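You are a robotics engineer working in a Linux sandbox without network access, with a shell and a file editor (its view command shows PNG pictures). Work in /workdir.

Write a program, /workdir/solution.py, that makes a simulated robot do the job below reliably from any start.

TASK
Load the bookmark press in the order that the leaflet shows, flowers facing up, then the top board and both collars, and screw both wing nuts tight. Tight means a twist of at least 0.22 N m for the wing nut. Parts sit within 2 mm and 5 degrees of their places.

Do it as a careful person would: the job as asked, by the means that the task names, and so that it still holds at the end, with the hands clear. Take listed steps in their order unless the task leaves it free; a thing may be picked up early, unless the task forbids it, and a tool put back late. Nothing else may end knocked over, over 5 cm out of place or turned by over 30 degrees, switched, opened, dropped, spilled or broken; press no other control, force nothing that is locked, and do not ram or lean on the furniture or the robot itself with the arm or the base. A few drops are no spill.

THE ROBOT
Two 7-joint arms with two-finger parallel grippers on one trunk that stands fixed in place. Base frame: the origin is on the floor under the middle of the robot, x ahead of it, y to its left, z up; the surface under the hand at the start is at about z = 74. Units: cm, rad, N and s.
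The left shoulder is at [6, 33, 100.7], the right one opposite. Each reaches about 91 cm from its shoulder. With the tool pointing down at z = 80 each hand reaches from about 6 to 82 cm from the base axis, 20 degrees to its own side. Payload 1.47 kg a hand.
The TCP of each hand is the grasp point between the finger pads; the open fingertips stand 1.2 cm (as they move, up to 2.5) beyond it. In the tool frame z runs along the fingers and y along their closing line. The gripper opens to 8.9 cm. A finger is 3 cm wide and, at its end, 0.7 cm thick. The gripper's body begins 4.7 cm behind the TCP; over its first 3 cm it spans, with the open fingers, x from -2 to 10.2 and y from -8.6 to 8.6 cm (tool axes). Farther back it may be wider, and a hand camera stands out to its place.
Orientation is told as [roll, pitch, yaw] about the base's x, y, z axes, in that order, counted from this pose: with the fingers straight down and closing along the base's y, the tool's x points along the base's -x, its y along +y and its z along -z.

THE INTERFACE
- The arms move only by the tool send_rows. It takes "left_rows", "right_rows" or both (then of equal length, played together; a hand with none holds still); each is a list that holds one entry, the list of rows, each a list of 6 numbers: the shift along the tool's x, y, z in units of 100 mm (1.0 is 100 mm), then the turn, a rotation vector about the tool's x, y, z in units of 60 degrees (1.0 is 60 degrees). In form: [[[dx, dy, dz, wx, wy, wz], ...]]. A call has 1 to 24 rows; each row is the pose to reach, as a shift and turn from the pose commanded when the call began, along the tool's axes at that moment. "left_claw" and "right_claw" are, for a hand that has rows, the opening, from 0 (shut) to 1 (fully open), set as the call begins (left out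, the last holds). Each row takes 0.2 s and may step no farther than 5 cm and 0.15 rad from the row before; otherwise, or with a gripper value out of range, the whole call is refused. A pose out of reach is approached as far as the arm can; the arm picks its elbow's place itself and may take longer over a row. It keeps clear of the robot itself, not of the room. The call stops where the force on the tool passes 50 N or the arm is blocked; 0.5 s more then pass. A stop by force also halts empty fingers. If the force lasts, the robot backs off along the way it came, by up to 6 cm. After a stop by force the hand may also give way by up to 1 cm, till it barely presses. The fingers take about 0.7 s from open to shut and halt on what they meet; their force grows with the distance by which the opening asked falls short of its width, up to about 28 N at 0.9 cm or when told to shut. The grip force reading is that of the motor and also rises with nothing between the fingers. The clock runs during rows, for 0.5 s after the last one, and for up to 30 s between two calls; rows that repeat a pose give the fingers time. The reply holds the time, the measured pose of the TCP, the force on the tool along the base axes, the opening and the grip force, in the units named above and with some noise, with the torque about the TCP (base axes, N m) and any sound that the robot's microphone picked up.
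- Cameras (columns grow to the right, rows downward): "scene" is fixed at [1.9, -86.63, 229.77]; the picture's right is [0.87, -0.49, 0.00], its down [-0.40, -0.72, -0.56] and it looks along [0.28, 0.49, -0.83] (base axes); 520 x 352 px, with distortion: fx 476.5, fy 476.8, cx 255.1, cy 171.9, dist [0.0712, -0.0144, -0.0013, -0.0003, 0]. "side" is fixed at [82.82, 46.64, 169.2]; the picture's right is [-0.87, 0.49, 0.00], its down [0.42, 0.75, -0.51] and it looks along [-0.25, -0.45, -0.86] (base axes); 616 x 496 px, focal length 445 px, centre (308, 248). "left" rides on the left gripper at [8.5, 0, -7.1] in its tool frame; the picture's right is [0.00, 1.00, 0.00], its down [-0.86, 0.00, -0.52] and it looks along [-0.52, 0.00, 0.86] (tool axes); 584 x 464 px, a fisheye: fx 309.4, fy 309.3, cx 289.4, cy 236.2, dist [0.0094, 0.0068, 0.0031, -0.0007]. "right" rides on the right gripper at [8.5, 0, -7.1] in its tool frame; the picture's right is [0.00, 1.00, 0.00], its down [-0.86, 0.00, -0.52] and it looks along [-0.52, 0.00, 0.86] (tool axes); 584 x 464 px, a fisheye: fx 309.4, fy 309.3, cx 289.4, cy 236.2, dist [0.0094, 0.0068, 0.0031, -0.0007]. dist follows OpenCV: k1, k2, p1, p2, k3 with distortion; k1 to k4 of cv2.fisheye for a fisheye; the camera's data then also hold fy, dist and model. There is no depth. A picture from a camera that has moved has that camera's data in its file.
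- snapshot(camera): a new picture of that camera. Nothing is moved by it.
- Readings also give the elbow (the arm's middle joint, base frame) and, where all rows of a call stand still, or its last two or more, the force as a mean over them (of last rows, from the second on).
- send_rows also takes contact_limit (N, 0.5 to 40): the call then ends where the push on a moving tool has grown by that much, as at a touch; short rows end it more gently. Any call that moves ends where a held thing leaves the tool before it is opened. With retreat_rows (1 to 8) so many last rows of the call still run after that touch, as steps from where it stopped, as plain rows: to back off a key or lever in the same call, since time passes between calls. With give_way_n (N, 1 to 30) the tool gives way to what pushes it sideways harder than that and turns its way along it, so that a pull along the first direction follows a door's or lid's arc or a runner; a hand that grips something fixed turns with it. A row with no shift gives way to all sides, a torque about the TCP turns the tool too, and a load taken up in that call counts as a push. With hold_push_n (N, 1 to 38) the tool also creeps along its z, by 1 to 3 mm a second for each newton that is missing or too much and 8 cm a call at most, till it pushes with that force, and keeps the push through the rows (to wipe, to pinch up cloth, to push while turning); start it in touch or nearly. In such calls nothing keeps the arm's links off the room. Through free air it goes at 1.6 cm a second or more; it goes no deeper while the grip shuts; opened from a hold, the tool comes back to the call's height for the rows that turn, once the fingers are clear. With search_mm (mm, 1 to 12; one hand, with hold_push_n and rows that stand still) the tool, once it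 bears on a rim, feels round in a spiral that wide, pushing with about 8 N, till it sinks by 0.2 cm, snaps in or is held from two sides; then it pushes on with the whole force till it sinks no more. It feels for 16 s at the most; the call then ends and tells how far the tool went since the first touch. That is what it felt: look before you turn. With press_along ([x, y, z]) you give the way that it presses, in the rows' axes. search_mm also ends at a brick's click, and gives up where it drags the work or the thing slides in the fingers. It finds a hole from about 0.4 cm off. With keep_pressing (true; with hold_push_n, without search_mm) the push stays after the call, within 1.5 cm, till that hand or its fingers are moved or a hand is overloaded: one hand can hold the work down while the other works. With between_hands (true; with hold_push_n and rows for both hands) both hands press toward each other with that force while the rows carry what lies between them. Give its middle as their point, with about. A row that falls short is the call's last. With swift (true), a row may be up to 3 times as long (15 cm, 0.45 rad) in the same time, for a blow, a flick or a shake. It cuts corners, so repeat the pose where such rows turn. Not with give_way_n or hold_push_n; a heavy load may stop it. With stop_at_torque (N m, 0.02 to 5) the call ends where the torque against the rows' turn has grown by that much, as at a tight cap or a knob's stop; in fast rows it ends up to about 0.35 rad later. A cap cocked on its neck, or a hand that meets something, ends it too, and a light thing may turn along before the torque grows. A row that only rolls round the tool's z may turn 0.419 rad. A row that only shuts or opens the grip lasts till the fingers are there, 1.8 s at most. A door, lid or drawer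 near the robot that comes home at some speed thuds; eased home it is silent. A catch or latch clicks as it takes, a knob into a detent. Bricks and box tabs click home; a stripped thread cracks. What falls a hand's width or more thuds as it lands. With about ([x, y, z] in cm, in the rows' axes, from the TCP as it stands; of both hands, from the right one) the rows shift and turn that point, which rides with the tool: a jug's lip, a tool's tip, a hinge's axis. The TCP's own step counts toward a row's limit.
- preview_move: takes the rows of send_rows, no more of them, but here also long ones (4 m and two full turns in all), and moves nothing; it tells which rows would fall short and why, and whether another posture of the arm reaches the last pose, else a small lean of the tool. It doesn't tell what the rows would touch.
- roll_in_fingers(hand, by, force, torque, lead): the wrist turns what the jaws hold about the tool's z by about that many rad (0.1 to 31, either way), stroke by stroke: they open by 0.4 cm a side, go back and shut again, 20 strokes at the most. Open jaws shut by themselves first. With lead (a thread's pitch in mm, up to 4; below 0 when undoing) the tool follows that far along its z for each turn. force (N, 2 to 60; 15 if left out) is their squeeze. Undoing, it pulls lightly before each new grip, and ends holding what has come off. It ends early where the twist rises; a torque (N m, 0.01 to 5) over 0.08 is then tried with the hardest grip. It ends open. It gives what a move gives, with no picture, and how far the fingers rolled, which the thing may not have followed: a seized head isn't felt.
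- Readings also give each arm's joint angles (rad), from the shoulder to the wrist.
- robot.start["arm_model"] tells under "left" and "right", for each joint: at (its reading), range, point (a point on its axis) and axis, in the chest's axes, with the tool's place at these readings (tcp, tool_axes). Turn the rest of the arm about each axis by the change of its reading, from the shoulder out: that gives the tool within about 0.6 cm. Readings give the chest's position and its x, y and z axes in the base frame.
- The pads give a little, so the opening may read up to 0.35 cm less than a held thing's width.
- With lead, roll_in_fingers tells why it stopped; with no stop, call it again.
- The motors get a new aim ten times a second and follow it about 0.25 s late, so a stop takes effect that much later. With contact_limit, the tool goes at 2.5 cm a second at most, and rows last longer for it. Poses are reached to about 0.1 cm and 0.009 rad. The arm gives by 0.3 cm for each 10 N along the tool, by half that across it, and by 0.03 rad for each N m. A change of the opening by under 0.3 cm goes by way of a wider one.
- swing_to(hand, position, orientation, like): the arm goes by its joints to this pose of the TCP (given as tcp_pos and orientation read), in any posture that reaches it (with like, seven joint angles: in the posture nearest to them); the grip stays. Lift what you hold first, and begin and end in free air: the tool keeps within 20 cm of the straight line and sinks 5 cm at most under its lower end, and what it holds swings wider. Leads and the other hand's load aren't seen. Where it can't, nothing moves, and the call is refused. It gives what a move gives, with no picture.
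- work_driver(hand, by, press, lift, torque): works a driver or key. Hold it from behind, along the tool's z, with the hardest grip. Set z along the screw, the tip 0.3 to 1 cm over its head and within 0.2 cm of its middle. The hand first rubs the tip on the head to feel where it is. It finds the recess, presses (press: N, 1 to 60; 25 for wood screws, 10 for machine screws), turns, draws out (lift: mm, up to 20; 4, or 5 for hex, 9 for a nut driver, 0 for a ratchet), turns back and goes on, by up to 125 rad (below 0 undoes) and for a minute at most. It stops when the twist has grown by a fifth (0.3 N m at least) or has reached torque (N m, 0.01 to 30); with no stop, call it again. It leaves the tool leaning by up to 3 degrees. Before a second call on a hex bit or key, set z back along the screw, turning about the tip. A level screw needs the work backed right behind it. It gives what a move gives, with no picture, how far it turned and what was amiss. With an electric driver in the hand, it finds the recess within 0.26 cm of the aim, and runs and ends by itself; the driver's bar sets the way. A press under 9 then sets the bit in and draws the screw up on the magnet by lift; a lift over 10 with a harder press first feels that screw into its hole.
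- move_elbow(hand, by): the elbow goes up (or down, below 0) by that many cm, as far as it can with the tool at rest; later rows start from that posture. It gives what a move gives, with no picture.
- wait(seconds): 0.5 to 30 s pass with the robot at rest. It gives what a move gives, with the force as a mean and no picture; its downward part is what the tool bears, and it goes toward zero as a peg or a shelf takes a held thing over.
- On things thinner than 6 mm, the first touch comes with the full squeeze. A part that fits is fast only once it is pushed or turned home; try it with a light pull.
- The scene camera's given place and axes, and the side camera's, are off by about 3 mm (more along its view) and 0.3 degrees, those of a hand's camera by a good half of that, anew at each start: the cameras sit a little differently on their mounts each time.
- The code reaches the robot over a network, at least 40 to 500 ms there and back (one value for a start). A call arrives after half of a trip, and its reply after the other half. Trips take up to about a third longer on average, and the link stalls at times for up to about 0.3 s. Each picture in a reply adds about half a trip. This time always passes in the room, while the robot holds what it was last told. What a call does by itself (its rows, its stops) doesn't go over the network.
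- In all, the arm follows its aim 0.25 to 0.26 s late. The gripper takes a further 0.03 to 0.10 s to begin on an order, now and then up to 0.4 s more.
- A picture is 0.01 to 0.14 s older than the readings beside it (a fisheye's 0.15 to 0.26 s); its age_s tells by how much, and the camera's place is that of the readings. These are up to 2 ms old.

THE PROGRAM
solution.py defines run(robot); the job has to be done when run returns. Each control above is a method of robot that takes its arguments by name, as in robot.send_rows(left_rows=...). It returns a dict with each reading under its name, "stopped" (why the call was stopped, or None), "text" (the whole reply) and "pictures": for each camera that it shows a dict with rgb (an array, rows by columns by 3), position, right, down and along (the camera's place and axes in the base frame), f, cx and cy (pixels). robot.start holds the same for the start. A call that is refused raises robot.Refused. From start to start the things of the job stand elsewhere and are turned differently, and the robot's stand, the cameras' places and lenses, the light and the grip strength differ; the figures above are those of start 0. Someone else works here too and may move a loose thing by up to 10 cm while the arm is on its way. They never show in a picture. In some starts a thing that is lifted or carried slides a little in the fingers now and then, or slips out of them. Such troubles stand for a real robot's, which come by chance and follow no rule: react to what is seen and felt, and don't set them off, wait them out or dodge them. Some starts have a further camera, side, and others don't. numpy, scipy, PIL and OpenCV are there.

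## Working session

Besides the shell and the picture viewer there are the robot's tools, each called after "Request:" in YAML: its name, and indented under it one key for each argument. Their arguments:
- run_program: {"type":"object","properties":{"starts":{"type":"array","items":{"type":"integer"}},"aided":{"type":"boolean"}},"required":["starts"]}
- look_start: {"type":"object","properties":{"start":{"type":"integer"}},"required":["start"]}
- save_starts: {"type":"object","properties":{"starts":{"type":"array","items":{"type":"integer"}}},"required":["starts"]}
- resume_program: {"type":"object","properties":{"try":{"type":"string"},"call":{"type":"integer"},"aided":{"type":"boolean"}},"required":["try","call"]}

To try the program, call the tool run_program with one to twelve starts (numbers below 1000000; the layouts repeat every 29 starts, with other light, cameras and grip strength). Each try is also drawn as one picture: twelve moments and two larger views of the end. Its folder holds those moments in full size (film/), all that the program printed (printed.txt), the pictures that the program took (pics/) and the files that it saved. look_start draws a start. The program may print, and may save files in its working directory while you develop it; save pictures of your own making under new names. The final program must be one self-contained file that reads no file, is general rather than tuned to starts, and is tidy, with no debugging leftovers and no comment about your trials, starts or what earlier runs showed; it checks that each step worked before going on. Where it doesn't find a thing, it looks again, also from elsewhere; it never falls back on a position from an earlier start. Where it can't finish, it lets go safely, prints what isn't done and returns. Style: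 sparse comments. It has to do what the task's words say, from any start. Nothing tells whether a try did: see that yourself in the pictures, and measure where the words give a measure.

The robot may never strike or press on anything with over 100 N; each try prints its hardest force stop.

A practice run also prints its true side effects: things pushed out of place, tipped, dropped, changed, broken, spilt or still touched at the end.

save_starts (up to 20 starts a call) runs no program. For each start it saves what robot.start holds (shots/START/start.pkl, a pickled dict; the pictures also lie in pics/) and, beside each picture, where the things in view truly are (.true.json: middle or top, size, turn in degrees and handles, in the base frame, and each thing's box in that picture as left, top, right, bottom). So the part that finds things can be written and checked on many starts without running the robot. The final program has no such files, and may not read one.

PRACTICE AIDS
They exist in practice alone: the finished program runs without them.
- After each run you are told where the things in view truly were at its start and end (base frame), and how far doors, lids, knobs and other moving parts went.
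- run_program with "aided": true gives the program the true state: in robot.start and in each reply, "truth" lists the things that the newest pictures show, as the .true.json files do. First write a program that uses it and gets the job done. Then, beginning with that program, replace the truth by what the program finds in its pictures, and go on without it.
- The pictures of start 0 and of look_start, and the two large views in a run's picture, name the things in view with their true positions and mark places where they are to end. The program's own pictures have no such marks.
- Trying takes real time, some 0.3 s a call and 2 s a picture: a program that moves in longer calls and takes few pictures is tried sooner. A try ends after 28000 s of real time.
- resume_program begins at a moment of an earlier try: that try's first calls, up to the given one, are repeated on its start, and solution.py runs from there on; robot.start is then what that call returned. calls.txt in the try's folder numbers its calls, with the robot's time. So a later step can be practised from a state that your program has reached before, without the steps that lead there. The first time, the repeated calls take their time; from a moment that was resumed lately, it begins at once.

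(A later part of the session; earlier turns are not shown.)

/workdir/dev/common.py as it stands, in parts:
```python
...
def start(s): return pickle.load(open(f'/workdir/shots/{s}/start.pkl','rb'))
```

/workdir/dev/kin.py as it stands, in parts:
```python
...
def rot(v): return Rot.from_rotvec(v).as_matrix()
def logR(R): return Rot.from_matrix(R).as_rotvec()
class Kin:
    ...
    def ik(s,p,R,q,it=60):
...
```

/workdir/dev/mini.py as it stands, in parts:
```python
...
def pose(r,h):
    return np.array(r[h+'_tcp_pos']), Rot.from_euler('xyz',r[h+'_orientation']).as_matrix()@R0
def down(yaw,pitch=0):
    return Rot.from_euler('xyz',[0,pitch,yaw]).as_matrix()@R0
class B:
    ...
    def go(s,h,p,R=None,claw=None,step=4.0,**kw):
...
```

View /workdir/view/a.png

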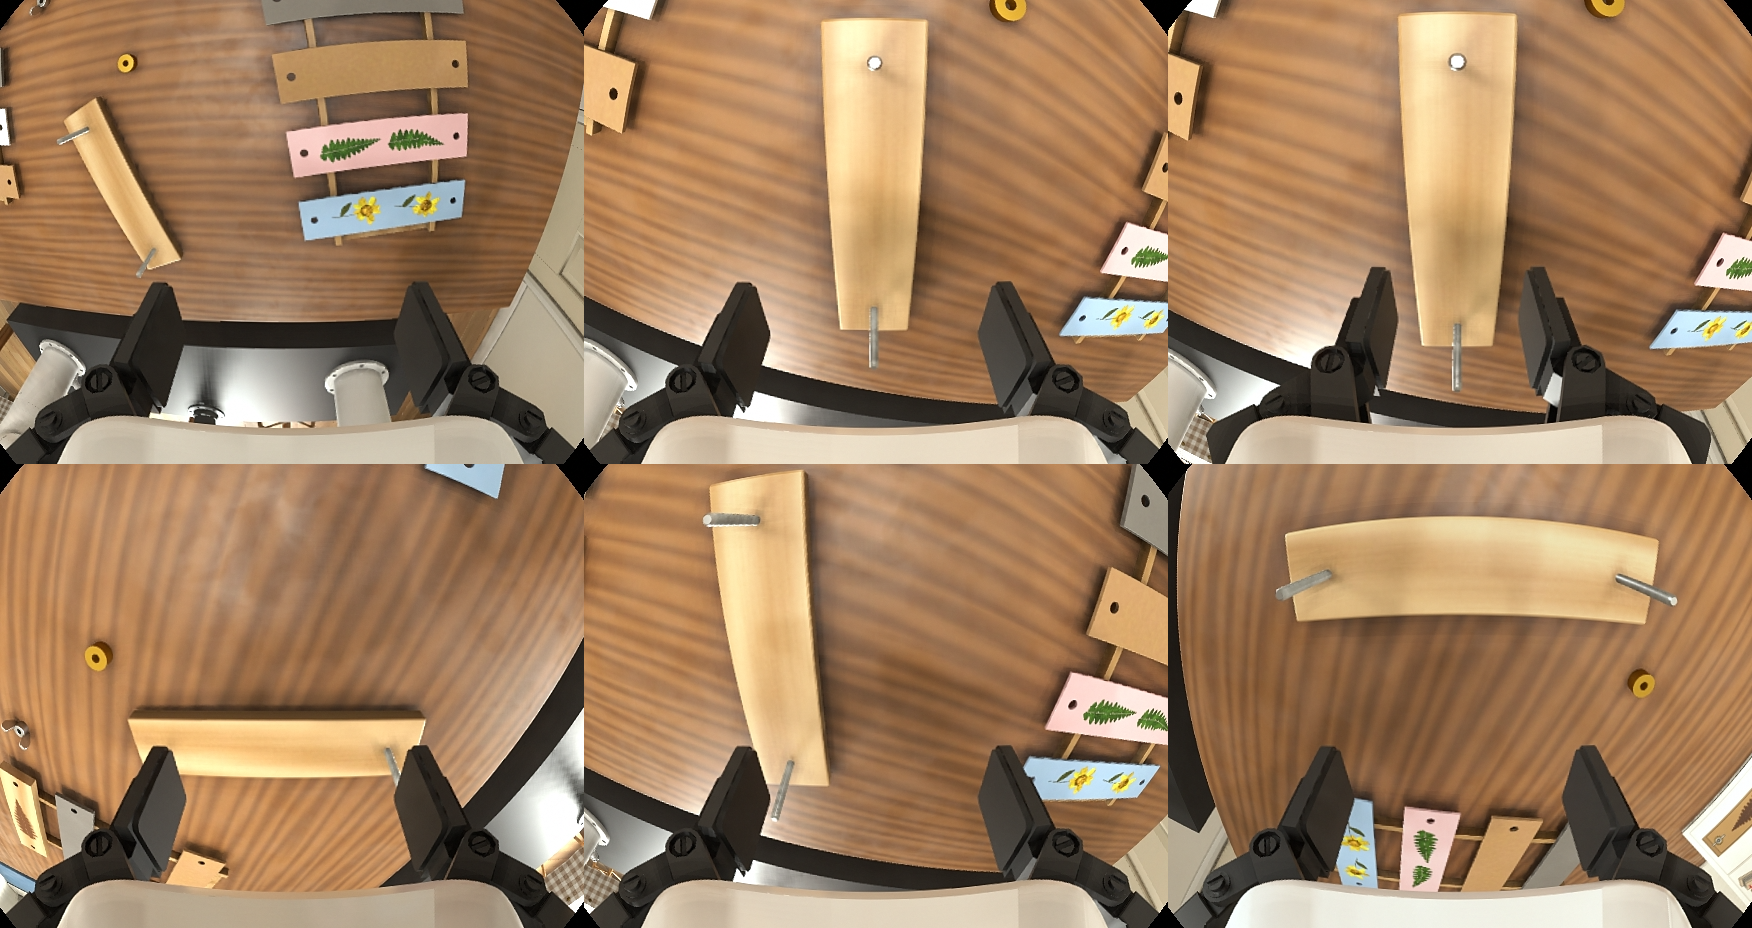

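View /workdir/view/b.png

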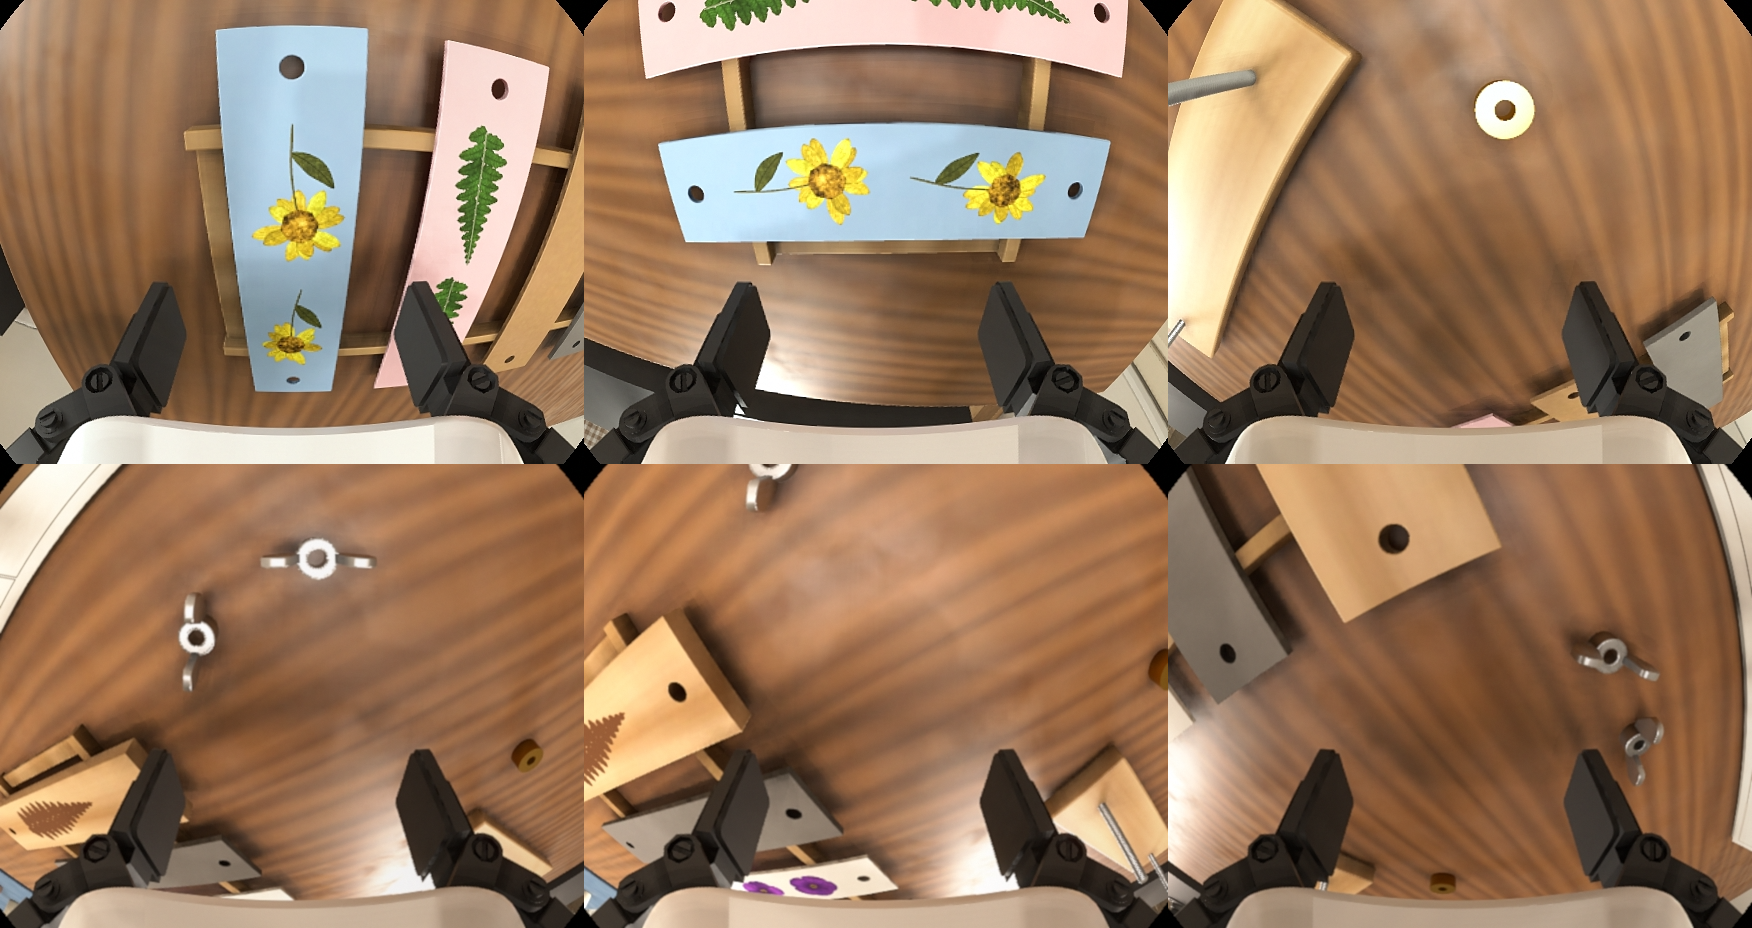

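```bash
cd /workdir; grep -A1 'stopped in row 14' runs/004_start0/printed.txt | cut -c1-700; python3 - <<'E'
import cv2,numpy as np,pickle,sys
sys.path.insert(0,'dev')
from mini import *
np.set_printoptions(precision=4,suppress=True,linewidth=160)
for i in range(14):
    r=pickle.load(open(f'/workdir/runs/004_start0/a{i}.pkl','rb')); q=pickle.load(open(f'/workdir/runs/004_start0/a{i}_r.pkl','rb'))
    h,p=list(r['pictures'].items())[0]
    t,R=pose(q,h); C=np.array([p['right'],p['down'],p['along']]).T
    print(i,h,R.T@(p['position']-t),(R.T@C).T.ravel(),p['age_s'])
def f(n):
    r=pickle.load(open(f'/workdir/runs/004_start0/{n}.pkl','rb')); return list(r['pictures'].values())[0]['rgb'][:,:,::-1]
z=lambda n,x,y,w=60:cv2.resize(f(n)[max(y-w,0):max(y-w,0)+2*w,x-w:x+w],(480,480),interpolation=cv2.INTER_CUBIC)
cv2.imwrite('view/a.png',np.vstack([np.hstack([z('a2',290,62,30),z('a2',288,355,45),z('a4',148,56,45),z('a5',476,124,45)]),np.hstack([z('a11',318,95,70),z('a13',450,200,50),z('a13',470,280,50),z('a10',337,110,45)])]))
E
```

```text
go right [ 50.  -12.   74.5] -> [ 50.07 -12.02  75.22] [0.0, 0.0, -1.239] stopped in row 14 (right hand): the force on the tool changed by as much as was asked; the commanded pose now lies on the row's line, as far along as the tool got J [0.312, 0.429, 0.129, 2.171, -0.101, 0.546, -1.388] F [0.7, 0.4, 0.3] op 8.88 0.2 [] t 70.8 real 3.5

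0 right [ 8.5043  0.0578 -7.0929] [ 0.0002  1.     -0.0011 -0.8562 -0.0005 -0.5167 -0.5167  0.0011  0.8562] 0.229
1 right [ 8.4732  0.0386 -7.0832] [-0.0014  1.      0.0001 -0.856  -0.0011 -0.5169 -0.517  -0.0008  0.8561] 0.211
2 right [ 8.4878  0.0167 -7.1   ] [-0.0009  1.     -0.0007 -0.8554 -0.0011 -0.5178 -0.5178  0.0001  0.8555] 0.209
3 right [ 8.5429  0.0373 -7.0929] [-0.      1.      0.0006 -0.8558  0.0004 -0.5174 -0.5174 -0.0006  0.8558] 0.213
4 right [ 8.4913  0.0515 -7.0776] [-0.0013  1.0001 -0.0006 -0.8558 -0.0015 -0.5174 -0.5173 -0.0002  0.8557] 0.228
5 right [ 8.4616 -0.0511 -7.0931] [ 0.0004  1.     -0.0007 -0.8554 -0.0001 -0.518  -0.518   0.0008  0.8554] 0.217
6 right [ 8.4619 -0.0258 -7.0763] [-0.0004  1.     -0.0004 -0.8556 -0.0006 -0.5175 -0.5176  0.0002  0.8556] 0.204
7 right [ 8.4761 -0.021  -7.0631] [-0.0005  0.9999  0.0006 -0.8559 -0.0002 -0.5171 -0.5171 -0.0008  0.8559] 0.216
8 right [ 8.4896  0.0483 -7.1115] [-0.0001  1.      0.0001 -0.8567 -0.     -0.5159 -0.5158 -0.0001  0.8567] 0.201
9 right [ 8.4256  0.0302 -7.0769] [-0.0008  1.0001  0.0004 -0.8564 -0.0004 -0.5163 -0.5162 -0.0007  0.8564] 0.2
10 right [ 8.4557 -0.0027 -7.0947] [-0.0004  1.     -0.0008 -0.856  -0.0009 -0.5171 -0.5171  0.0004  0.856 ] 0.201
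11 left [ 8.5508  0.0491 -7.0898] [-0.0012  1.      0.0004 -0.8555 -0.0009 -0.5178 -0.5178 -0.0008  0.8555] 0.221
12 left [ 8.5011  0.062  -7.0702] [-0.0004  1.      0.0013 -0.8555  0.0002 -0.5177 -0.5177 -0.0013  0.8555] 0.222
13 left [ 8.4521 -0.0228 -7.0954] [ 0.0004  1.      0.0001 -0.8557  0.0004 -0.5175 -0.5176  0.0002  0.8557] 0.224
```

View /workdir/view/a.png

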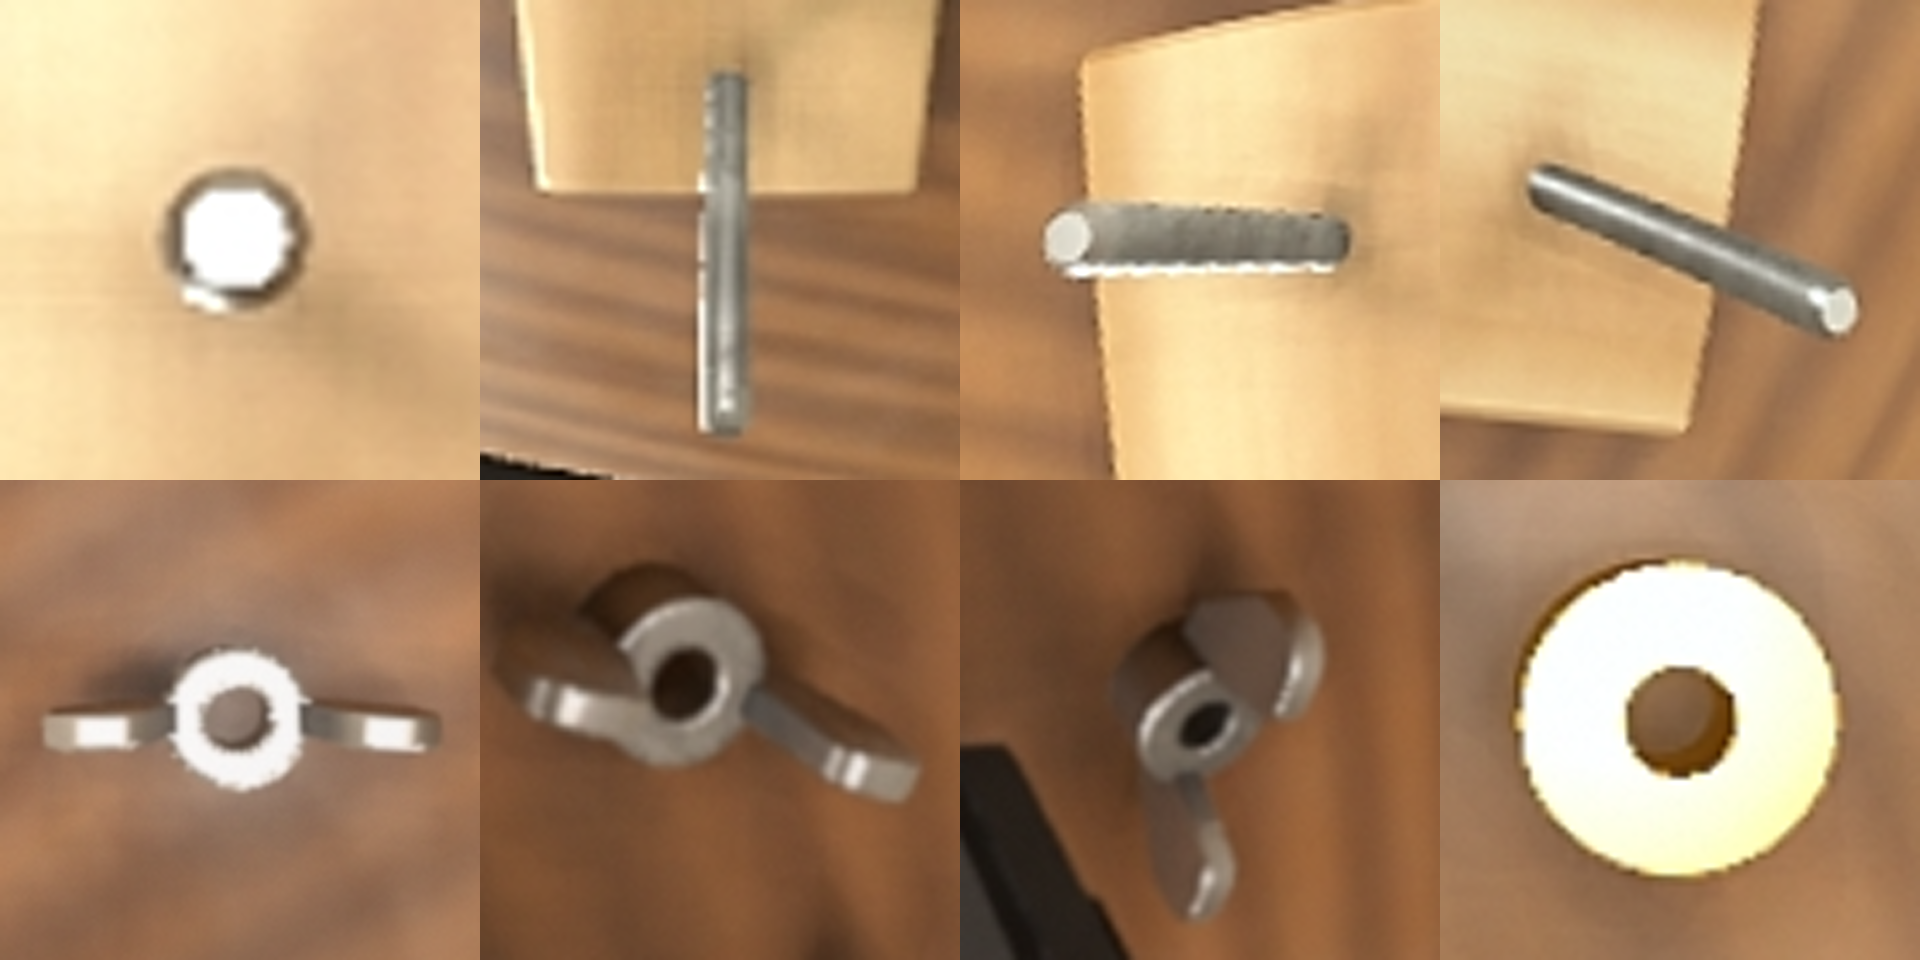

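```bash
cd /workdir; cat > dev/cam.py <<'E'
import numpy as np,cv2,pickle
class Cam:
    def __init__(s,p):
        s.rgb=p['rgb']; s.o=np.array(p['position'],float)
        u,_,v=np.linalg.svd(np.array([p['right'],p['down'],p['along']],float).T); s.R=u@v
        s.f=np.array([p['f'],p.get('fy',p['f'])]); s.c=np.array([p['cx'],p['cy']]); s.k=np.array(p.get('dist',np.zeros(5))); s.fish=p.get('model')=='fisheye'
    def px(s,P):
        q=(np.asarray(P,float)-s.o)@s.R
        r=np.hypot(q[...,0],q[...,1])+1e-12
        t=np.arctan2(r,q[...,2]); k=s.k; t2=t*t
        return q[...,:2]*(t*(1+t2*(k[0]+t2*(k[1]+t2*(k[2]+t2*k[3]))))/r)[...,None]*s.f+s.c
    def ray(s,uv):
        m=(np.asarray(uv,float)-s.c)/s.f; d=np.linalg.norm(m,axis=-1)+1e-12; t=d.copy(); k=s.k
        for i in range(8):
            t2=t*t; t=d/(1+t2*(k[0]+t2*(k[1]+t2*(k[2]+t2*k[3]))))
        return np.concatenate([m*(np.sin(t)/d)[...,None],np.cos(t)[...,None]],-1)@s.R.T
    def on(s,uv,z):
        r=s.ray(uv); return s.o+r*((z-s.o[2])/r[...,2])[...,None]
    def ortho(s,c,yaw,z,w,h,res):
        X,Y=np.meshgrid((np.arange(w)-w/2+.5)*res,-(np.arange(h)-h/2+.5)*res)
        P=np.stack([c[0]+X*np.cos(yaw)-Y*np.sin(yaw),c[1]+X*np.sin(yaw)+Y*np.cos(yaw),np.full(X.shape,z)],-1)
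        uv=s.px(P).astype(np.float32)
        return cv2.remap(s.rgb,uv[...,0],uv[...,1],cv2.INTER_CUBIC)
def load(run,n):
    r=pickle.load(open(f'/workdir/runs/{run}/{n}.pkl','rb')); return Cam(list(r['pictures'].values())[0])
E
python3 - <<'E'
import sys; sys.path.insert(0,'dev')
from cam import *
def grid(im,res):
    im=im[:,:,::-1].copy(); h,w=im.shape[:2]
    for i in range(-15,16):
        x=int(w/2+i/res); cv2.line(im,(x,0),(x,12),(0,255,0),1); cv2.line(im,(x,h//2-4),(x,h//2+4),(0,0,255),1)
        y=int(h/2+i/res); cv2.line(im,(0,y),(12,y),(0,255,0),1)
    return im
r='004_start0'; A=np.radians
ims=[load(r,'a7').ortho((43,-31.6),A(-81),75.5,1300,420,.02),load(r,'a8').ortho((43,-31.6),A(-81),75.5,1300,420,.02),load(r,'a5').ortho((45.9,.6),A(-161),75.4,1300,420,.02)]
cv2.imwrite('view/a.png',np.vstack([grid(i,.02) for i in ims]))
# stud points
c4,c5,c2=load(r,'a4'),load(r,'a5'),load(r,'a2')
def tri(L):
    M=np.zeros((3,3));b=np.zeros(3)
    for c,uv in L:
        d=c.ray(np.array(uv)); N=np.eye(3)-np.outer(d,d); M+=N;b+=N@c.o
    return np.linalg.solve(M,b)
g=lambda x0,y0,w,X,Y:(x0-w+(X+.5)*2*w/480-.5,y0-w+(Y+.5)*2*w/480-.5)
print('tip',tri([(c2,g(290,62,30,235,234)),(c4,g(148,56,45,1069-960,236)),(c5,g(476,124,45,1836-1440,310))]))
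print('foot',tri([(c4,g(148,56,45,1330-960,242)),(c5,g(476,124,45,1548-1440,186))]))
E
```

```text
tip [54.12523902  3.37286036 81.0681374 ]
foot [54.12866796  3.35317892 75.42691227]
```

View /workdir/view/a.png

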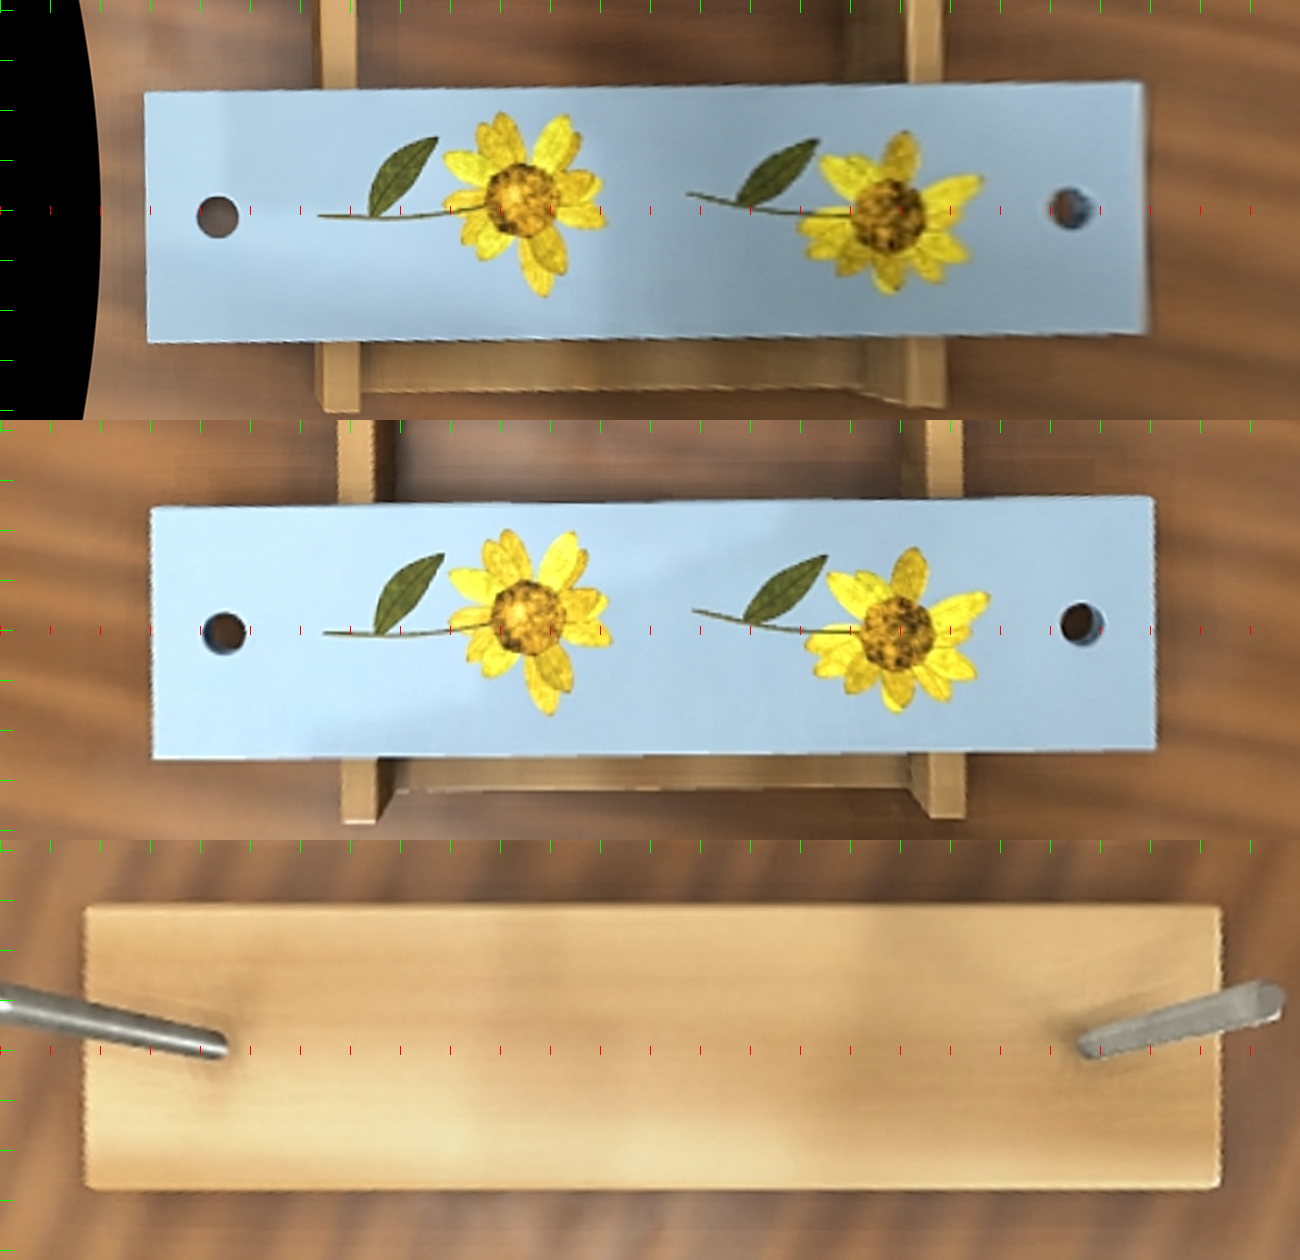

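```bash
cd /workdir; cat dev/mini.py dev/kin.py > solution.py; cat >> solution.py <<'E'
def run(robot):
    b=B(robot)
    K={h:Kin(robot.start,h) for h in('left','right')}
    def swing(h,p,yaw,pitch=0):
        k=K[h]; S=k.pt[0]; az=np.arctan2(p[1]-S[1],p[0]-S[0]); sg=1 if h=='right' else -1
        j7=sg*((az+np.pi-yaw+np.pi)%(2*np.pi)-np.pi)
        q,e=k.ik(np.array(p,float),down(yaw,pitch),[sg*az,0.3,0,1.6,0,1.3,j7])
        b.r=robot.swing_to(hand=h,position=list(p),orientation=[0,pitch,yaw],like=list(q))
    D=[]
    def snap():
        r=robot.snapshot(camera='right'); D.append((r['pictures']['right'],b.r)); 
    swing('left',[40,50,105],np.pi)
    swing('right',[50,-30,92],np.pi)
    rng=np.random.default_rng(0)
    def w(): b.r=robot.wait(seconds=0.5)
    for i in range(24):
        yaw=np.pi+1.9*np.sin(i*.5); c=np.array([52,-30])+rng.normal(0,2,2)
        p=c+4*np.array([np.cos(yaw),np.sin(yaw)])
        b.go('right',[*p,rng.uniform(83,90)],down(yaw,rng.normal(0,.15)*(i%2))); w(); snap()
    b.go('right',[50,-30,84],down(np.pi)); w(); snap()
    for i in range(20):
        d=[0,0.003,0,0,0,0] if i<10 else [0.003,0,0,0,0,0]
        b.r=robot.send_rows(right_rows=[[d,d]]); print(b.r['right_tcp_pos'],b.r['right_orientation']); w();  print('   ',b.r['right_tcp_pos'],b.r['right_orientation']); snap()
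    for i in range(10):
        d=[0,0,0.03,0,0,0]
        b.r=robot.send_rows(right_rows=[[d,d]]); print(b.r['right_tcp_pos'],b.r['right_orientation'])
    for i in range(6):
        d=[0,0,0,0,0,0]
        b.r=robot.send_rows(right_rows=[[d,d]]); print(b.r['right_tcp_pos'],b.r['right_orientation'])
    pickle.dump(D,open('D.pkl','wb'))
E
```

```text
(no output)
```

Request:
run_program:
  starts: [0]

```text
start 0: the program ran to its end; ended at 180 s after 153 calls; force stops 0; side effects: none; picture: runs/005_start0/film.png
truly, at the start (base frame, cm): press base middle [45.9, 0.6, 77.6], turned -161.0 degrees; felt pad middle [66.6, 26.7, 75.4], turned -99.0 degrees; pink blotter middle [51.1, -30.3, 75.3], turned -81.0 degrees; corrugated card middle [50.4, 29.4, 75.4], turned -99.0 degrees; white blotter middle [58.5, 28.1, 75.3], turned -99.0 degrees; corrugated card middle [59.2, -29.0, 75.4], turned -81.0 degrees; blue blotter middle [43.0, -31.6, 75.3], turned -81.0 degrees; felt pad middle [67.3, -27.6, 75.4], turned -81.0 degrees; top board middle [74.7, 25.4, 75.8], turned -99.0 degrees; brass collar middle [88.3, 27.1, 74.5], turned -155.0 degrees; brass collar middle [60.9, -2.5, 74.5], turned 4.0 degrees; wing nut middle [77.2, 3.5, 75.0], turned 58.0 degrees; wing nut middle [71.4, 8.8, 75.0], turned -34.0 degrees; layer rest middle [62.5, 27.4, 74.6], turned -99.0 degrees; layer rest middle [55.1, -29.6, 74.6], turned -81.0 degrees
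truly, at the end (base frame, cm): press base middle [45.9, 0.6, 77.6], turned -161.0 degrees; felt pad middle [66.6, 26.7, 75.4], turned -99.0 degrees; pink blotter middle [51.1, -30.3, 75.3], turned -81.0 degrees; corrugated card middle [50.4, 29.4, 75.4], turned -99.0 degrees; white blotter middle [58.5, 28.1, 75.3], turned -99.0 degrees; corrugated card middle [59.2, -29.0, 75.4], turned -81.0 degrees; blue blotter middle [43.0, -31.6, 75.3], turned -81.0 degrees; felt pad middle [67.3, -27.6, 75.4], turned -81.0 degrees; top board middle [74.7, 25.4, 75.8], turned -99.0 degrees; brass collar middle [88.3, 27.1, 74.5], turned -155.0 degrees; brass collar middle [60.9, -2.5, 74.5], turned 4.0 degrees; wing nut middle [77.2, 3.5, 75.0], turned 58.0 degrees; wing nut middle [71.4, 8.8, 75.0], turned -34.0 degrees; layer rest middle [55.1, -29.6, 74.6], turned -81.0 degrees; layer rest middle [62.5, 27.4, 74.6], turned -99.0 degrees
138]
    [49.96, -29.96, 84.04] [-0.002, -0.002, -3.138]
[49.95, -29.97, 84.12] [-0.002, -0.002, -3.138]
    [49.95, -29.97, 84.12] [-0.002, -0.002, -3.138]
[49.91, -30.06, 84.13] [-0.002, -0.002, -3.138]
    [49.91, -30.06, 84.12] [-0.002, -0.002, -3.138]
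[49.91, -30.06, 84.13] [-0.002, -0.002, -3.138]
    [49.91, -30.06, 84.13] [-0.002, -0.002, -3.138]
[49.91, -30.06, 84.13] [-0.002, -0.002, -3.138]
    [49.91, -30.06, 84.13] [-0.002, -0.002, -3.138]
[50.0, -30.1, 84.13] [-0.002, -0.002, -3.138]
    [50.0, -30.09, 84.14] [-0.002, -0.002, -3.138]
[50.01, -30.09, 84.14] [-0.002, -0.002, -3.138]
    [50.0, -30.09, 84.13] [-0.002, -0.002, -3.138]
[50.01, -30.09, 84.14] [-0.002, -0.002, -3.138]
    [50.0, -30.09, 84.13] [-0.002, -0.002, -3.138]
[50.01, -30.09, 84.14] [-0.002, -0.002, -3.138]
    [50.0, -30.09, 84.13] [-0.002, -0.002, -3.138]
[50.01, -30.09, 84.14] [-0.002, -0.002, -3.138]
    [50.0, -30.09, 84.13] [-0.002, -0.002, -3.138]
[50.03, -30.14, 84.09] [-0.002, -0.002, -3.138]
    [50.03, -30.13, 84.1] [-0.002, -0.002, -3.138]
[50.03, -30.13, 84.1] [-0.002, -0.002, -3.138]
    [50.03, -30.13, 84.1] [-0.002, -0.002, -3.138]
[50.1, -30.19, 84.08] [-0.002, -0.002, -3.138]
    [50.1, -30.19, 84.09] [-0.002, -0.002, -3.138]
[50.1, -30.19, 84.09] [-0.002, -0.002, -3.138]
    [50.1, -30.19, 84.09] [-0.002, -0.002, -3.138]
[50.18, -30.26, 84.09] [-0.002, -0.002, -3.138]
    [50.18, -30.25, 84.09] [-0.002, -0.002, -3.138]
[50.18, -30.25, 84.09] [-0.002, -0.002, -3.138]
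    [50.18, -30.25, 84.08] [-0.002, -0.002, -3.138]
[50.18, -30.25, 84.08] [-0.002, -0.002, -3.138]
    [50.18, -30.25, 84.08] [-0.002, -0.002, -3.138]
[50.31, -30.2, 84.1] [-0.002, -0.002, -3.138]
    [50.26, -30.23, 84.09] [-0.002, -0.002, -3.138]
[50.28, -30.22, 83.73] [-0.002, -0.002, -3.138]
[50.25, -30.22, 83.41] [-0.002, -0.002, -3.138]
[50.27, -30.22, 83.12] [-0.002, -0.002, -3.138]
[50.27, -30.21, 82.82] [-0.002, -0.002, -3.138]
[50.3, -30.21, 82.61] [-0.002, -0.002, -3.138]
[50.27, -30.3, 82.29] [-0.002, -0.002, -3.138]
[50.23, -30.16, 82.01] [-0.002, -0.002, -3.138]
[50.22, -30.17, 81.67] [-0.002, -0.002, -3.138]
[50.22, -30.16, 81.4] [-0.002, -0.002, -3.138]
[50.23, -30.16, 81.09] [-0.002, -0.002, -3.138]
[50.23, -30.16, 81.1] [-0.002, -0.002, -3.138]
[50.23, -30.16, 81.1] [-0.002, -0.002, -3.138]
[50.23, -30.16, 81.1] [-0.002, -0.002, -3.138]
[50.23, -30.16, 81.1] [-0.002, -0.002, -3.138]
[50.23, -30.16, 81.1] [-0.002, -0.002, -3.138]
[50.23, -30.16, 81.1] [-0.002, -0.002, -3.138]
```

```bash
cd /workdir; cat > dev/ba0.py <<'E'
import sys; sys.path.insert(0,'dev')
from cam import *; from mini import pose; from kin import *
from scipy.ndimage import map_coordinates
from scipy.optimize import least_squares
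import copy
np.set_printoptions(precision=3,suppress=True,linewidth=160)
D=pickle.load(open('runs/005_start0/D.pkl','rb'))
M0=np.array([[0,1,0],[-.8557,0,-.5174],[-.5174,0,.8557]]).T; m0=np.array([8.5,0,-7.1])
cams=[Cam(p) for p,r in D]; tools=[pose(r,'right') for p,r in D]
for c,(t,R) in list(zip(cams,tools))[24:]: print(t,c.o,R.T@(c.o-t),logR((R@M0).T@c.R)*1000)
lay=[[43,-31.6,75.5,-81],[51.1,-30.3,75.5,-81],[59.2,-29,75.6,-81],[67.3,-27.6,75.7,-81]]
def model(hs=8.8,hr=.425):
    P=[];T=[]
    for s in(-1,1):
        for x in np.linspace(-9.8,9.8,30): P.append([x,2.6*s,0]);T.append([1,0,0])
        for y in np.linspace(-2.2,2.2,10): P.append([10.3*s,y,0]);T.append([0,1,0])
        for a in np.arange(12)*np.pi/6: P.append([hs*s+hr*np.cos(a),hr*np.sin(a),0]);T.append([-np.sin(a),np.cos(a),0])
    return np.array(P),np.array(T)
P0,T0=model()
def mk(i,x,mode):
    c=copy.copy(cams[i]); t,R=tools[i]
    if mode in(1,3): c.o=t+R@m0
    if mode==1: c.R=R@M0
    c.o=c.o+c.R@x[:3]; c.R=c.R@rot(x[3:6]); return c
def world(l,P): return P@rot([0,0,l[3]]).T+l[:3]
def measure(c,l,L):
    P=world(l,P0);Q=world(l,P0+T0*.05); u=c.px(P); t=c.px(Q)-u; t/=np.linalg.norm(t,axis=1)[:,None]; n=t[:,::-1]*[1,-1]
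    s=np.arange(-L,L+.01,.5); G=u[:,None,None]+n[:,None,None]*s[None,:,None,None]+t[:,None,None]*np.array([-1,0,1])[None,None,:,None]
    im=c.rgb.astype(np.float32); pr=np.stack([map_coordinates(im[...,k],[G[...,1],G[...,0]],order=1).mean(2) for k in range(3)],-1)
    g=np.linalg.norm(pr[:,2:]-pr[:,:-2],axis=-1); k=np.clip(g.argmax(1),1,g.shape[1]-2); I=np.arange(len(k))
    a,b,d=g[I,k-1],g[I,k],g[I,k+1]; o=s[1:-1][k]+.25*(a-d)/np.minimum(a-2*b+d,-1e-3)
    ok=(b>10)&(abs(o)<L-1)&(u[:,1]>8)&(u[:,0]>30)&(u[:,0]<554)&((u[:,1]<270)|((abs(u[:,0]-289)<95)&(u[:,1]<405)))
    # only silhouettes
    cl=(c.o-l[:3])@rot([0,0,l[3]]); out=np.where(T0[:,0:1]==1,P0*[0,1,0],P0*[1,0,0]); rim=(abs(abs(P0[:,1])-2.6)<1e-6)|(abs(abs(P0[:,0])-10.3)<1e-6)
    ok&=~rim|(((cl-P0)*out).sum(1)<0)
    return np.where(ok)[0],(u+n*o[:,None])[ok],n[ok]
for mode in(0,1,3):
    x=np.r_[np.zeros(6),np.array([[*l[:3],np.radians(l[3])] for l in lay]).ravel()]
    for L in(9,4,3):
        obs=[(i,j,*measure(mk(i,x,mode),x[6+4*j:10+4*j],L)) for i in range(25) for j in range(4)]
        def res(x,obs=obs):
            C=[mk(i,x,mode) for i in range(len(cams))]
            return np.concatenate([((C[i].px(world(x[6+4*j:10+4*j],P0[k]))-u)*n).sum(1) for i,j,k,u,n in obs])
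        x=least_squares(res,x,loss='cauchy',f_scale=.7,max_nfev=10).x
    r=res(x); print(mode,len(r),'med',np.median(abs(r)),x[:3],x[3:6]*57.3,x[6:].reshape(4,4))
    # per picture correction
    E=[]
    for i in range(len(cams)):
        c=mk(i,x,mode); ob=[(j,*measure(c,x[6+4*j:10+4*j],3)) for j in range(4)]
        def r1(d):
            e=copy.copy(c); e.o=c.o+d[:3]; e.R=rot(d[3:])@c.R
            return np.concatenate([((e.px(world(x[6+4*j:10+4*j],P0[k]))-u)*n).sum(1) for j,k,u,n in ob])
        d=least_squares(r1,np.zeros(6),loss='cauchy',f_scale=.7); E.append([*(d.x[:3]+np.cross(d.x[3:],[0,0,75.5-c.o[2]])),*d.x[3:]*1000,np.median(abs(d.fun))])
    E=np.array(E); print(E[:25].std(0),E[24:].std(0),E[:,6].mean())
E
python3 dev/ba0.py
```

```text
[ 50.01 -29.89  84.03] [ 58.49 -29.93  91.1 ] [ 8.466  0.056 -7.087] [0.751 0.405 1.173]
[ 49.92 -29.83  84.01] [ 58.43 -29.87  91.1 ] [ 8.496  0.056 -7.107] [0.39  0.539 1.275]
[ 49.96 -29.96  84.04] [ 58.46 -30.    91.09] [ 8.486  0.056 -7.067] [0.613 0.649 1.37 ]
[ 49.96 -29.96  84.04] [ 58.46 -30.    91.09] [ 8.486  0.056 -7.067] [0.613 0.649 1.37 ]
[ 49.95 -29.97  84.12] [ 58.46 -29.99  91.21] [ 8.496  0.036 -7.107] [0.476 0.734 1.066]
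[ 49.91 -30.06  84.12] [ 58.41 -30.08  91.19] [ 8.486  0.036 -7.087] [0.751 0.566 1.083]
[ 49.91 -30.06  84.13] [ 58.41 -30.08  91.2 ] [ 8.486  0.036 -7.087] [0.751 0.566 1.133]
[ 49.91 -30.06  84.13] [ 58.41 -30.08  91.19] [ 8.486  0.036 -7.077] [0.751 0.566 1.083]
[ 50.   -30.09  84.14] [ 58.51 -30.13  91.21] [ 8.496  0.056 -7.087] [0.39  0.658 1.159]
[ 50.   -30.09  84.13] [ 58.5  -30.13  91.2 ] [ 8.486  0.056 -7.087] [0.39  0.658 1.159]
[ 50.   -30.09  84.13] [ 58.5  -30.13  91.2 ] [ 8.486  0.056 -7.087] [0.39  0.658 1.159]
[ 50.   -30.09  84.13] [ 58.5  -30.13  91.2 ] [ 8.486  0.056 -7.087] [0.39  0.658 1.159]
[ 50.   -30.09  84.13] [ 58.5  -30.13  91.2 ] [ 8.486  0.056 -7.087] [0.39  0.658 1.159]
[ 50.03 -30.13  84.1 ] [ 58.53 -30.16  91.16] [ 8.486  0.046 -7.077] [0.39  0.684 1.116]
[ 50.03 -30.13  84.1 ] [ 58.53 -30.16  91.17] [ 8.486  0.046 -7.087] [0.39  0.658 1.159]
[ 50.1  -30.19  84.09] [ 58.62 -30.22  91.16] [ 8.506  0.046 -7.087] [0.836 0.633 1.301]
[ 50.1  -30.19  84.09] [ 58.62 -30.22  91.16] [ 8.506  0.046 -7.087] [0.836 0.633 1.301]
[ 50.18 -30.25  84.09] [ 58.69 -30.27  91.15] [ 8.496  0.036 -7.077] [0.613 0.751 1.234]
[ 50.18 -30.25  84.08] [ 58.69 -30.27  91.15] [ 8.496  0.036 -7.087] [0.613 0.751 1.234]
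[ 50.18 -30.25  84.08] [ 58.69 -30.27  91.15] [ 8.496  0.036 -7.087] [0.613 0.777 1.192]
[ 50.26 -30.23  84.09] [ 58.75 -30.27  91.15] [ 8.476  0.056 -7.077] [0.476 0.447 1.249]
0 5334 med 0.20104957133457751 [ 0.042  0.083 -0.34 ] [-0.075 -0.174  0.195] [[ 42.982 -31.664  75.515  -1.408]
 [ 51.07  -30.336  75.512  -1.408]
 [ 59.16  -29.006  75.609  -1.408]
 [ 67.389 -27.656  75.706  -1.421]]
[0.015 0.014 0.016 1.138 1.255 0.503 0.03 ] [0.008 0.008 0.008 0.593 0.262 0.206 0.011] 0.15374371181524032
1 5334 med 0.1957806635841795 [ 0.055  0.024 -0.265] [-0.069 -0.17   0.159] [[ 42.996 -31.631  75.43   -1.407]
 [ 51.086 -30.298  75.427  -1.408]
 [ 59.177 -28.963  75.52   -1.407]
 [ 67.469 -27.599  75.616  -1.428]]
[0.012 0.015 0.016 1.294 1.151 0.704 0.03 ] [0.007 0.009 0.009 0.508 0.251 0.191 0.011] 0.15225532721404877
3 5415 med 0.18549657854341337 [ 0.059  0.047 -0.29 ] [-0.069 -0.201  0.186] [[ 42.996 -31.622  75.458  -1.408]
 [ 51.088 -30.295  75.46   -1.408]
 [ 59.18  -28.966  75.554  -1.408]
 [ 67.286 -27.628  75.661  -1.408]]
[0.013 0.012 0.017 1.035 0.812 0.457 0.029] [0.006 0.009 0.009 0.563 0.224 0.211 0.012] 0.14913444997841657
```

```bash
cd /workdir; cat > dev/collect.py <<'E'
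import numpy as np, pickle, time
from scipy.spatial.transform import Rotation as Rot
def rot(v): return Rot.from_rotvec(v).as_matrix()
def logR(R): return Rot.from_matrix(R).as_rotvec()
def wrap(a): return (a+np.pi)%(2*np.pi)-np.pi
R0=np.diag([-1.,1,-1]); RD=np.diag([1.,-1,-1])
def frame(head,lean=0): return rot([0,0,head])@rot([0,-lean,0])@RD
def split(R):
    z=R[:,2]; a=np.cross([0,0,-1],z); s=np.linalg.norm(a); t=a/(s+1e-12)*np.arctan2(s,-z[2])
    x=rot(-t)@R[:,0]; return np.arctan2(x[1],x[0]),t
class Arm:
    def __init__(s,B,h):
        s.B=B; s.h=h; s.sg=1 if h=='left' else -1; s.S=np.array([6,33*s.sg,100.7])
    def pose(s):
        r=s.B.r; return np.array(r[s.h+'_tcp_pos']),Rot.from_euler('xyz',r[s.h+'_orientation']).as_matrix()@R0
    def az(s,p): return np.arctan2(p[1]-s.S[1],p[0]-s.S[0])
    def margin(s,p,R):
        z=R[:,2]; q=p-24.7*z-s.S; a=q@z; b=np.linalg.norm(q-a*z); return 64.88-np.hypot(a,b-7.6)
    def swing(s,p,R):
        az=s.az(p); j7=s.sg*wrap(split(R)[0]-az)
        s.B.r=s.B.robot.swing_to(hand=s.h,position=list(map(float,p)),orientation=list(Rot.from_matrix(R@R0).as_euler('xyz')),like=[-s.sg*az,0,0,2,0,1.2,j7])
    def go(s,p,R,claw=None):
        p=np.array(p,float); p0,Ra=s.pose(); (h0,t0),(h1,t1)=split(Ra),split(R)
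        a0,a1=s.az(p0),s.az(p); h0=a0+wrap(h0-a0); h1=a1+wrap(h1-a1)
        n=int(np.ceil(max(1,np.linalg.norm(p-p0)/4.5,(abs(h1-h0)+np.linalg.norm(t1-t0))/.14)))
        W=[(p0+(p-p0)*u,rot(t0+(t1-t0)*u)@frame(h0+(h1-h0)*u)) for u in np.arange(1,n+1)/n]; W+=W[-1:]*2
        while W:
            w,W=W[:20],W[20:]
            rows=[list(np.r_[Ra.T@(q-p0)/10,logR(Ra.T@Q)/(np.pi/3)]) for q,Q in w]
            a={s.h+'_rows':[rows]}
            if claw is not None: a[s.h+'_claw']=claw
            s.B.r=s.B.robot.send_rows(**a); p0,Ra=w[-1]
        r=s.B.r; print(s.h,p.round(1),np.linalg.norm(s.pose()[0]-p).round(2),r['stopped'],'m %.1f'%s.margin(p,R),r[s.h+'_joint angles'],'tw %.2f'%wrap(h1-a1))
class B: pass
def run(robot):
    b=B(); b.robot=robot; b.r=robot.start
    A={h:Arm(b,h) for h in('left','right')}; D=[]; T={}
    def upd(tr):
        for t in tr:
            old=[k for k in T if k[0]==t['name']]
            if len(old)<(1 if t['name'] in('top board','press base','leaflet') or 'blot' in t['name'] else 2) and all(np.linalg.norm(np.array(T[k]['centre'])-t['centre'])>.5 for k in old): T[(t['name'],len(old))]=t
            else: T[min(old,key=lambda k:np.linalg.norm(np.array(T[k]['centre'])-t['centre']))]=t
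    upd(robot.start['truth'])
    def snap(h,tag):
        r=robot.snapshot(camera=h); upd(r['truth']); D.append(dict(tag=tag,h=h,pic=r['pictures'][h],r={k:v for k,v in b.r.items() if k not in('pictures','truth')},truth=list(T.values())))
    park=lambda a:(np.array([27,46*a.sg,102.]),frame(.55*a.sg))
    for a in A.values(): a.swing(*park(a))
    for h,a in A.items():
        g=a.sg
        for p,hd,ln in(([47,36*g,104],0,.1),([66,36*g,104],0,.45),([64,9*g,104],0,.45),([47,9*g,104],0,.1)):
            a.go(p,frame(hd,ln)); snap(h,'survey')
        for k in list(T):
            t=T[k]; c=np.array(t['centre'])
            if k[0] not in('top board','press base','wing nut','brass collar') or c[1]*g<0 or (c[1]==0 and g<0): continue
            az=a.az(c); hd=az if k[0]=='brass collar' else az+(np.radians(t['yaw'])-az+np.pi/2)%np.pi-np.pi/2
            tip=np.array([c[0],c[1],84.5 if k[0]=='press base' else 80.5])
            for ln in np.arange(0,.8,.05):
                R=frame(hd if ln==0 else az,ln); p=tip-2*R[:,2]-(0 if ln==0 else 4*np.array([np.cos(az),np.sin(az),0]))
                if a.margin(p,R)>1: break
            q=a.pose()[0]; a.go([q[0],q[1],max(q[2],88)],a.pose()[1]) if q[2]<87 else None
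            a.go([p[0]-2*np.cos(az),p[1]-2*np.sin(az),88],R); a.go(p,R); snap(h,k[0])
        q,R=a.pose(); a.go([q[0]-3,q[1],92],R); a.go(*park(a))
    pickle.dump(D,open('D.pkl','wb'))
E
cp dev/collect.py solution.py
```

```text
(no output)
```

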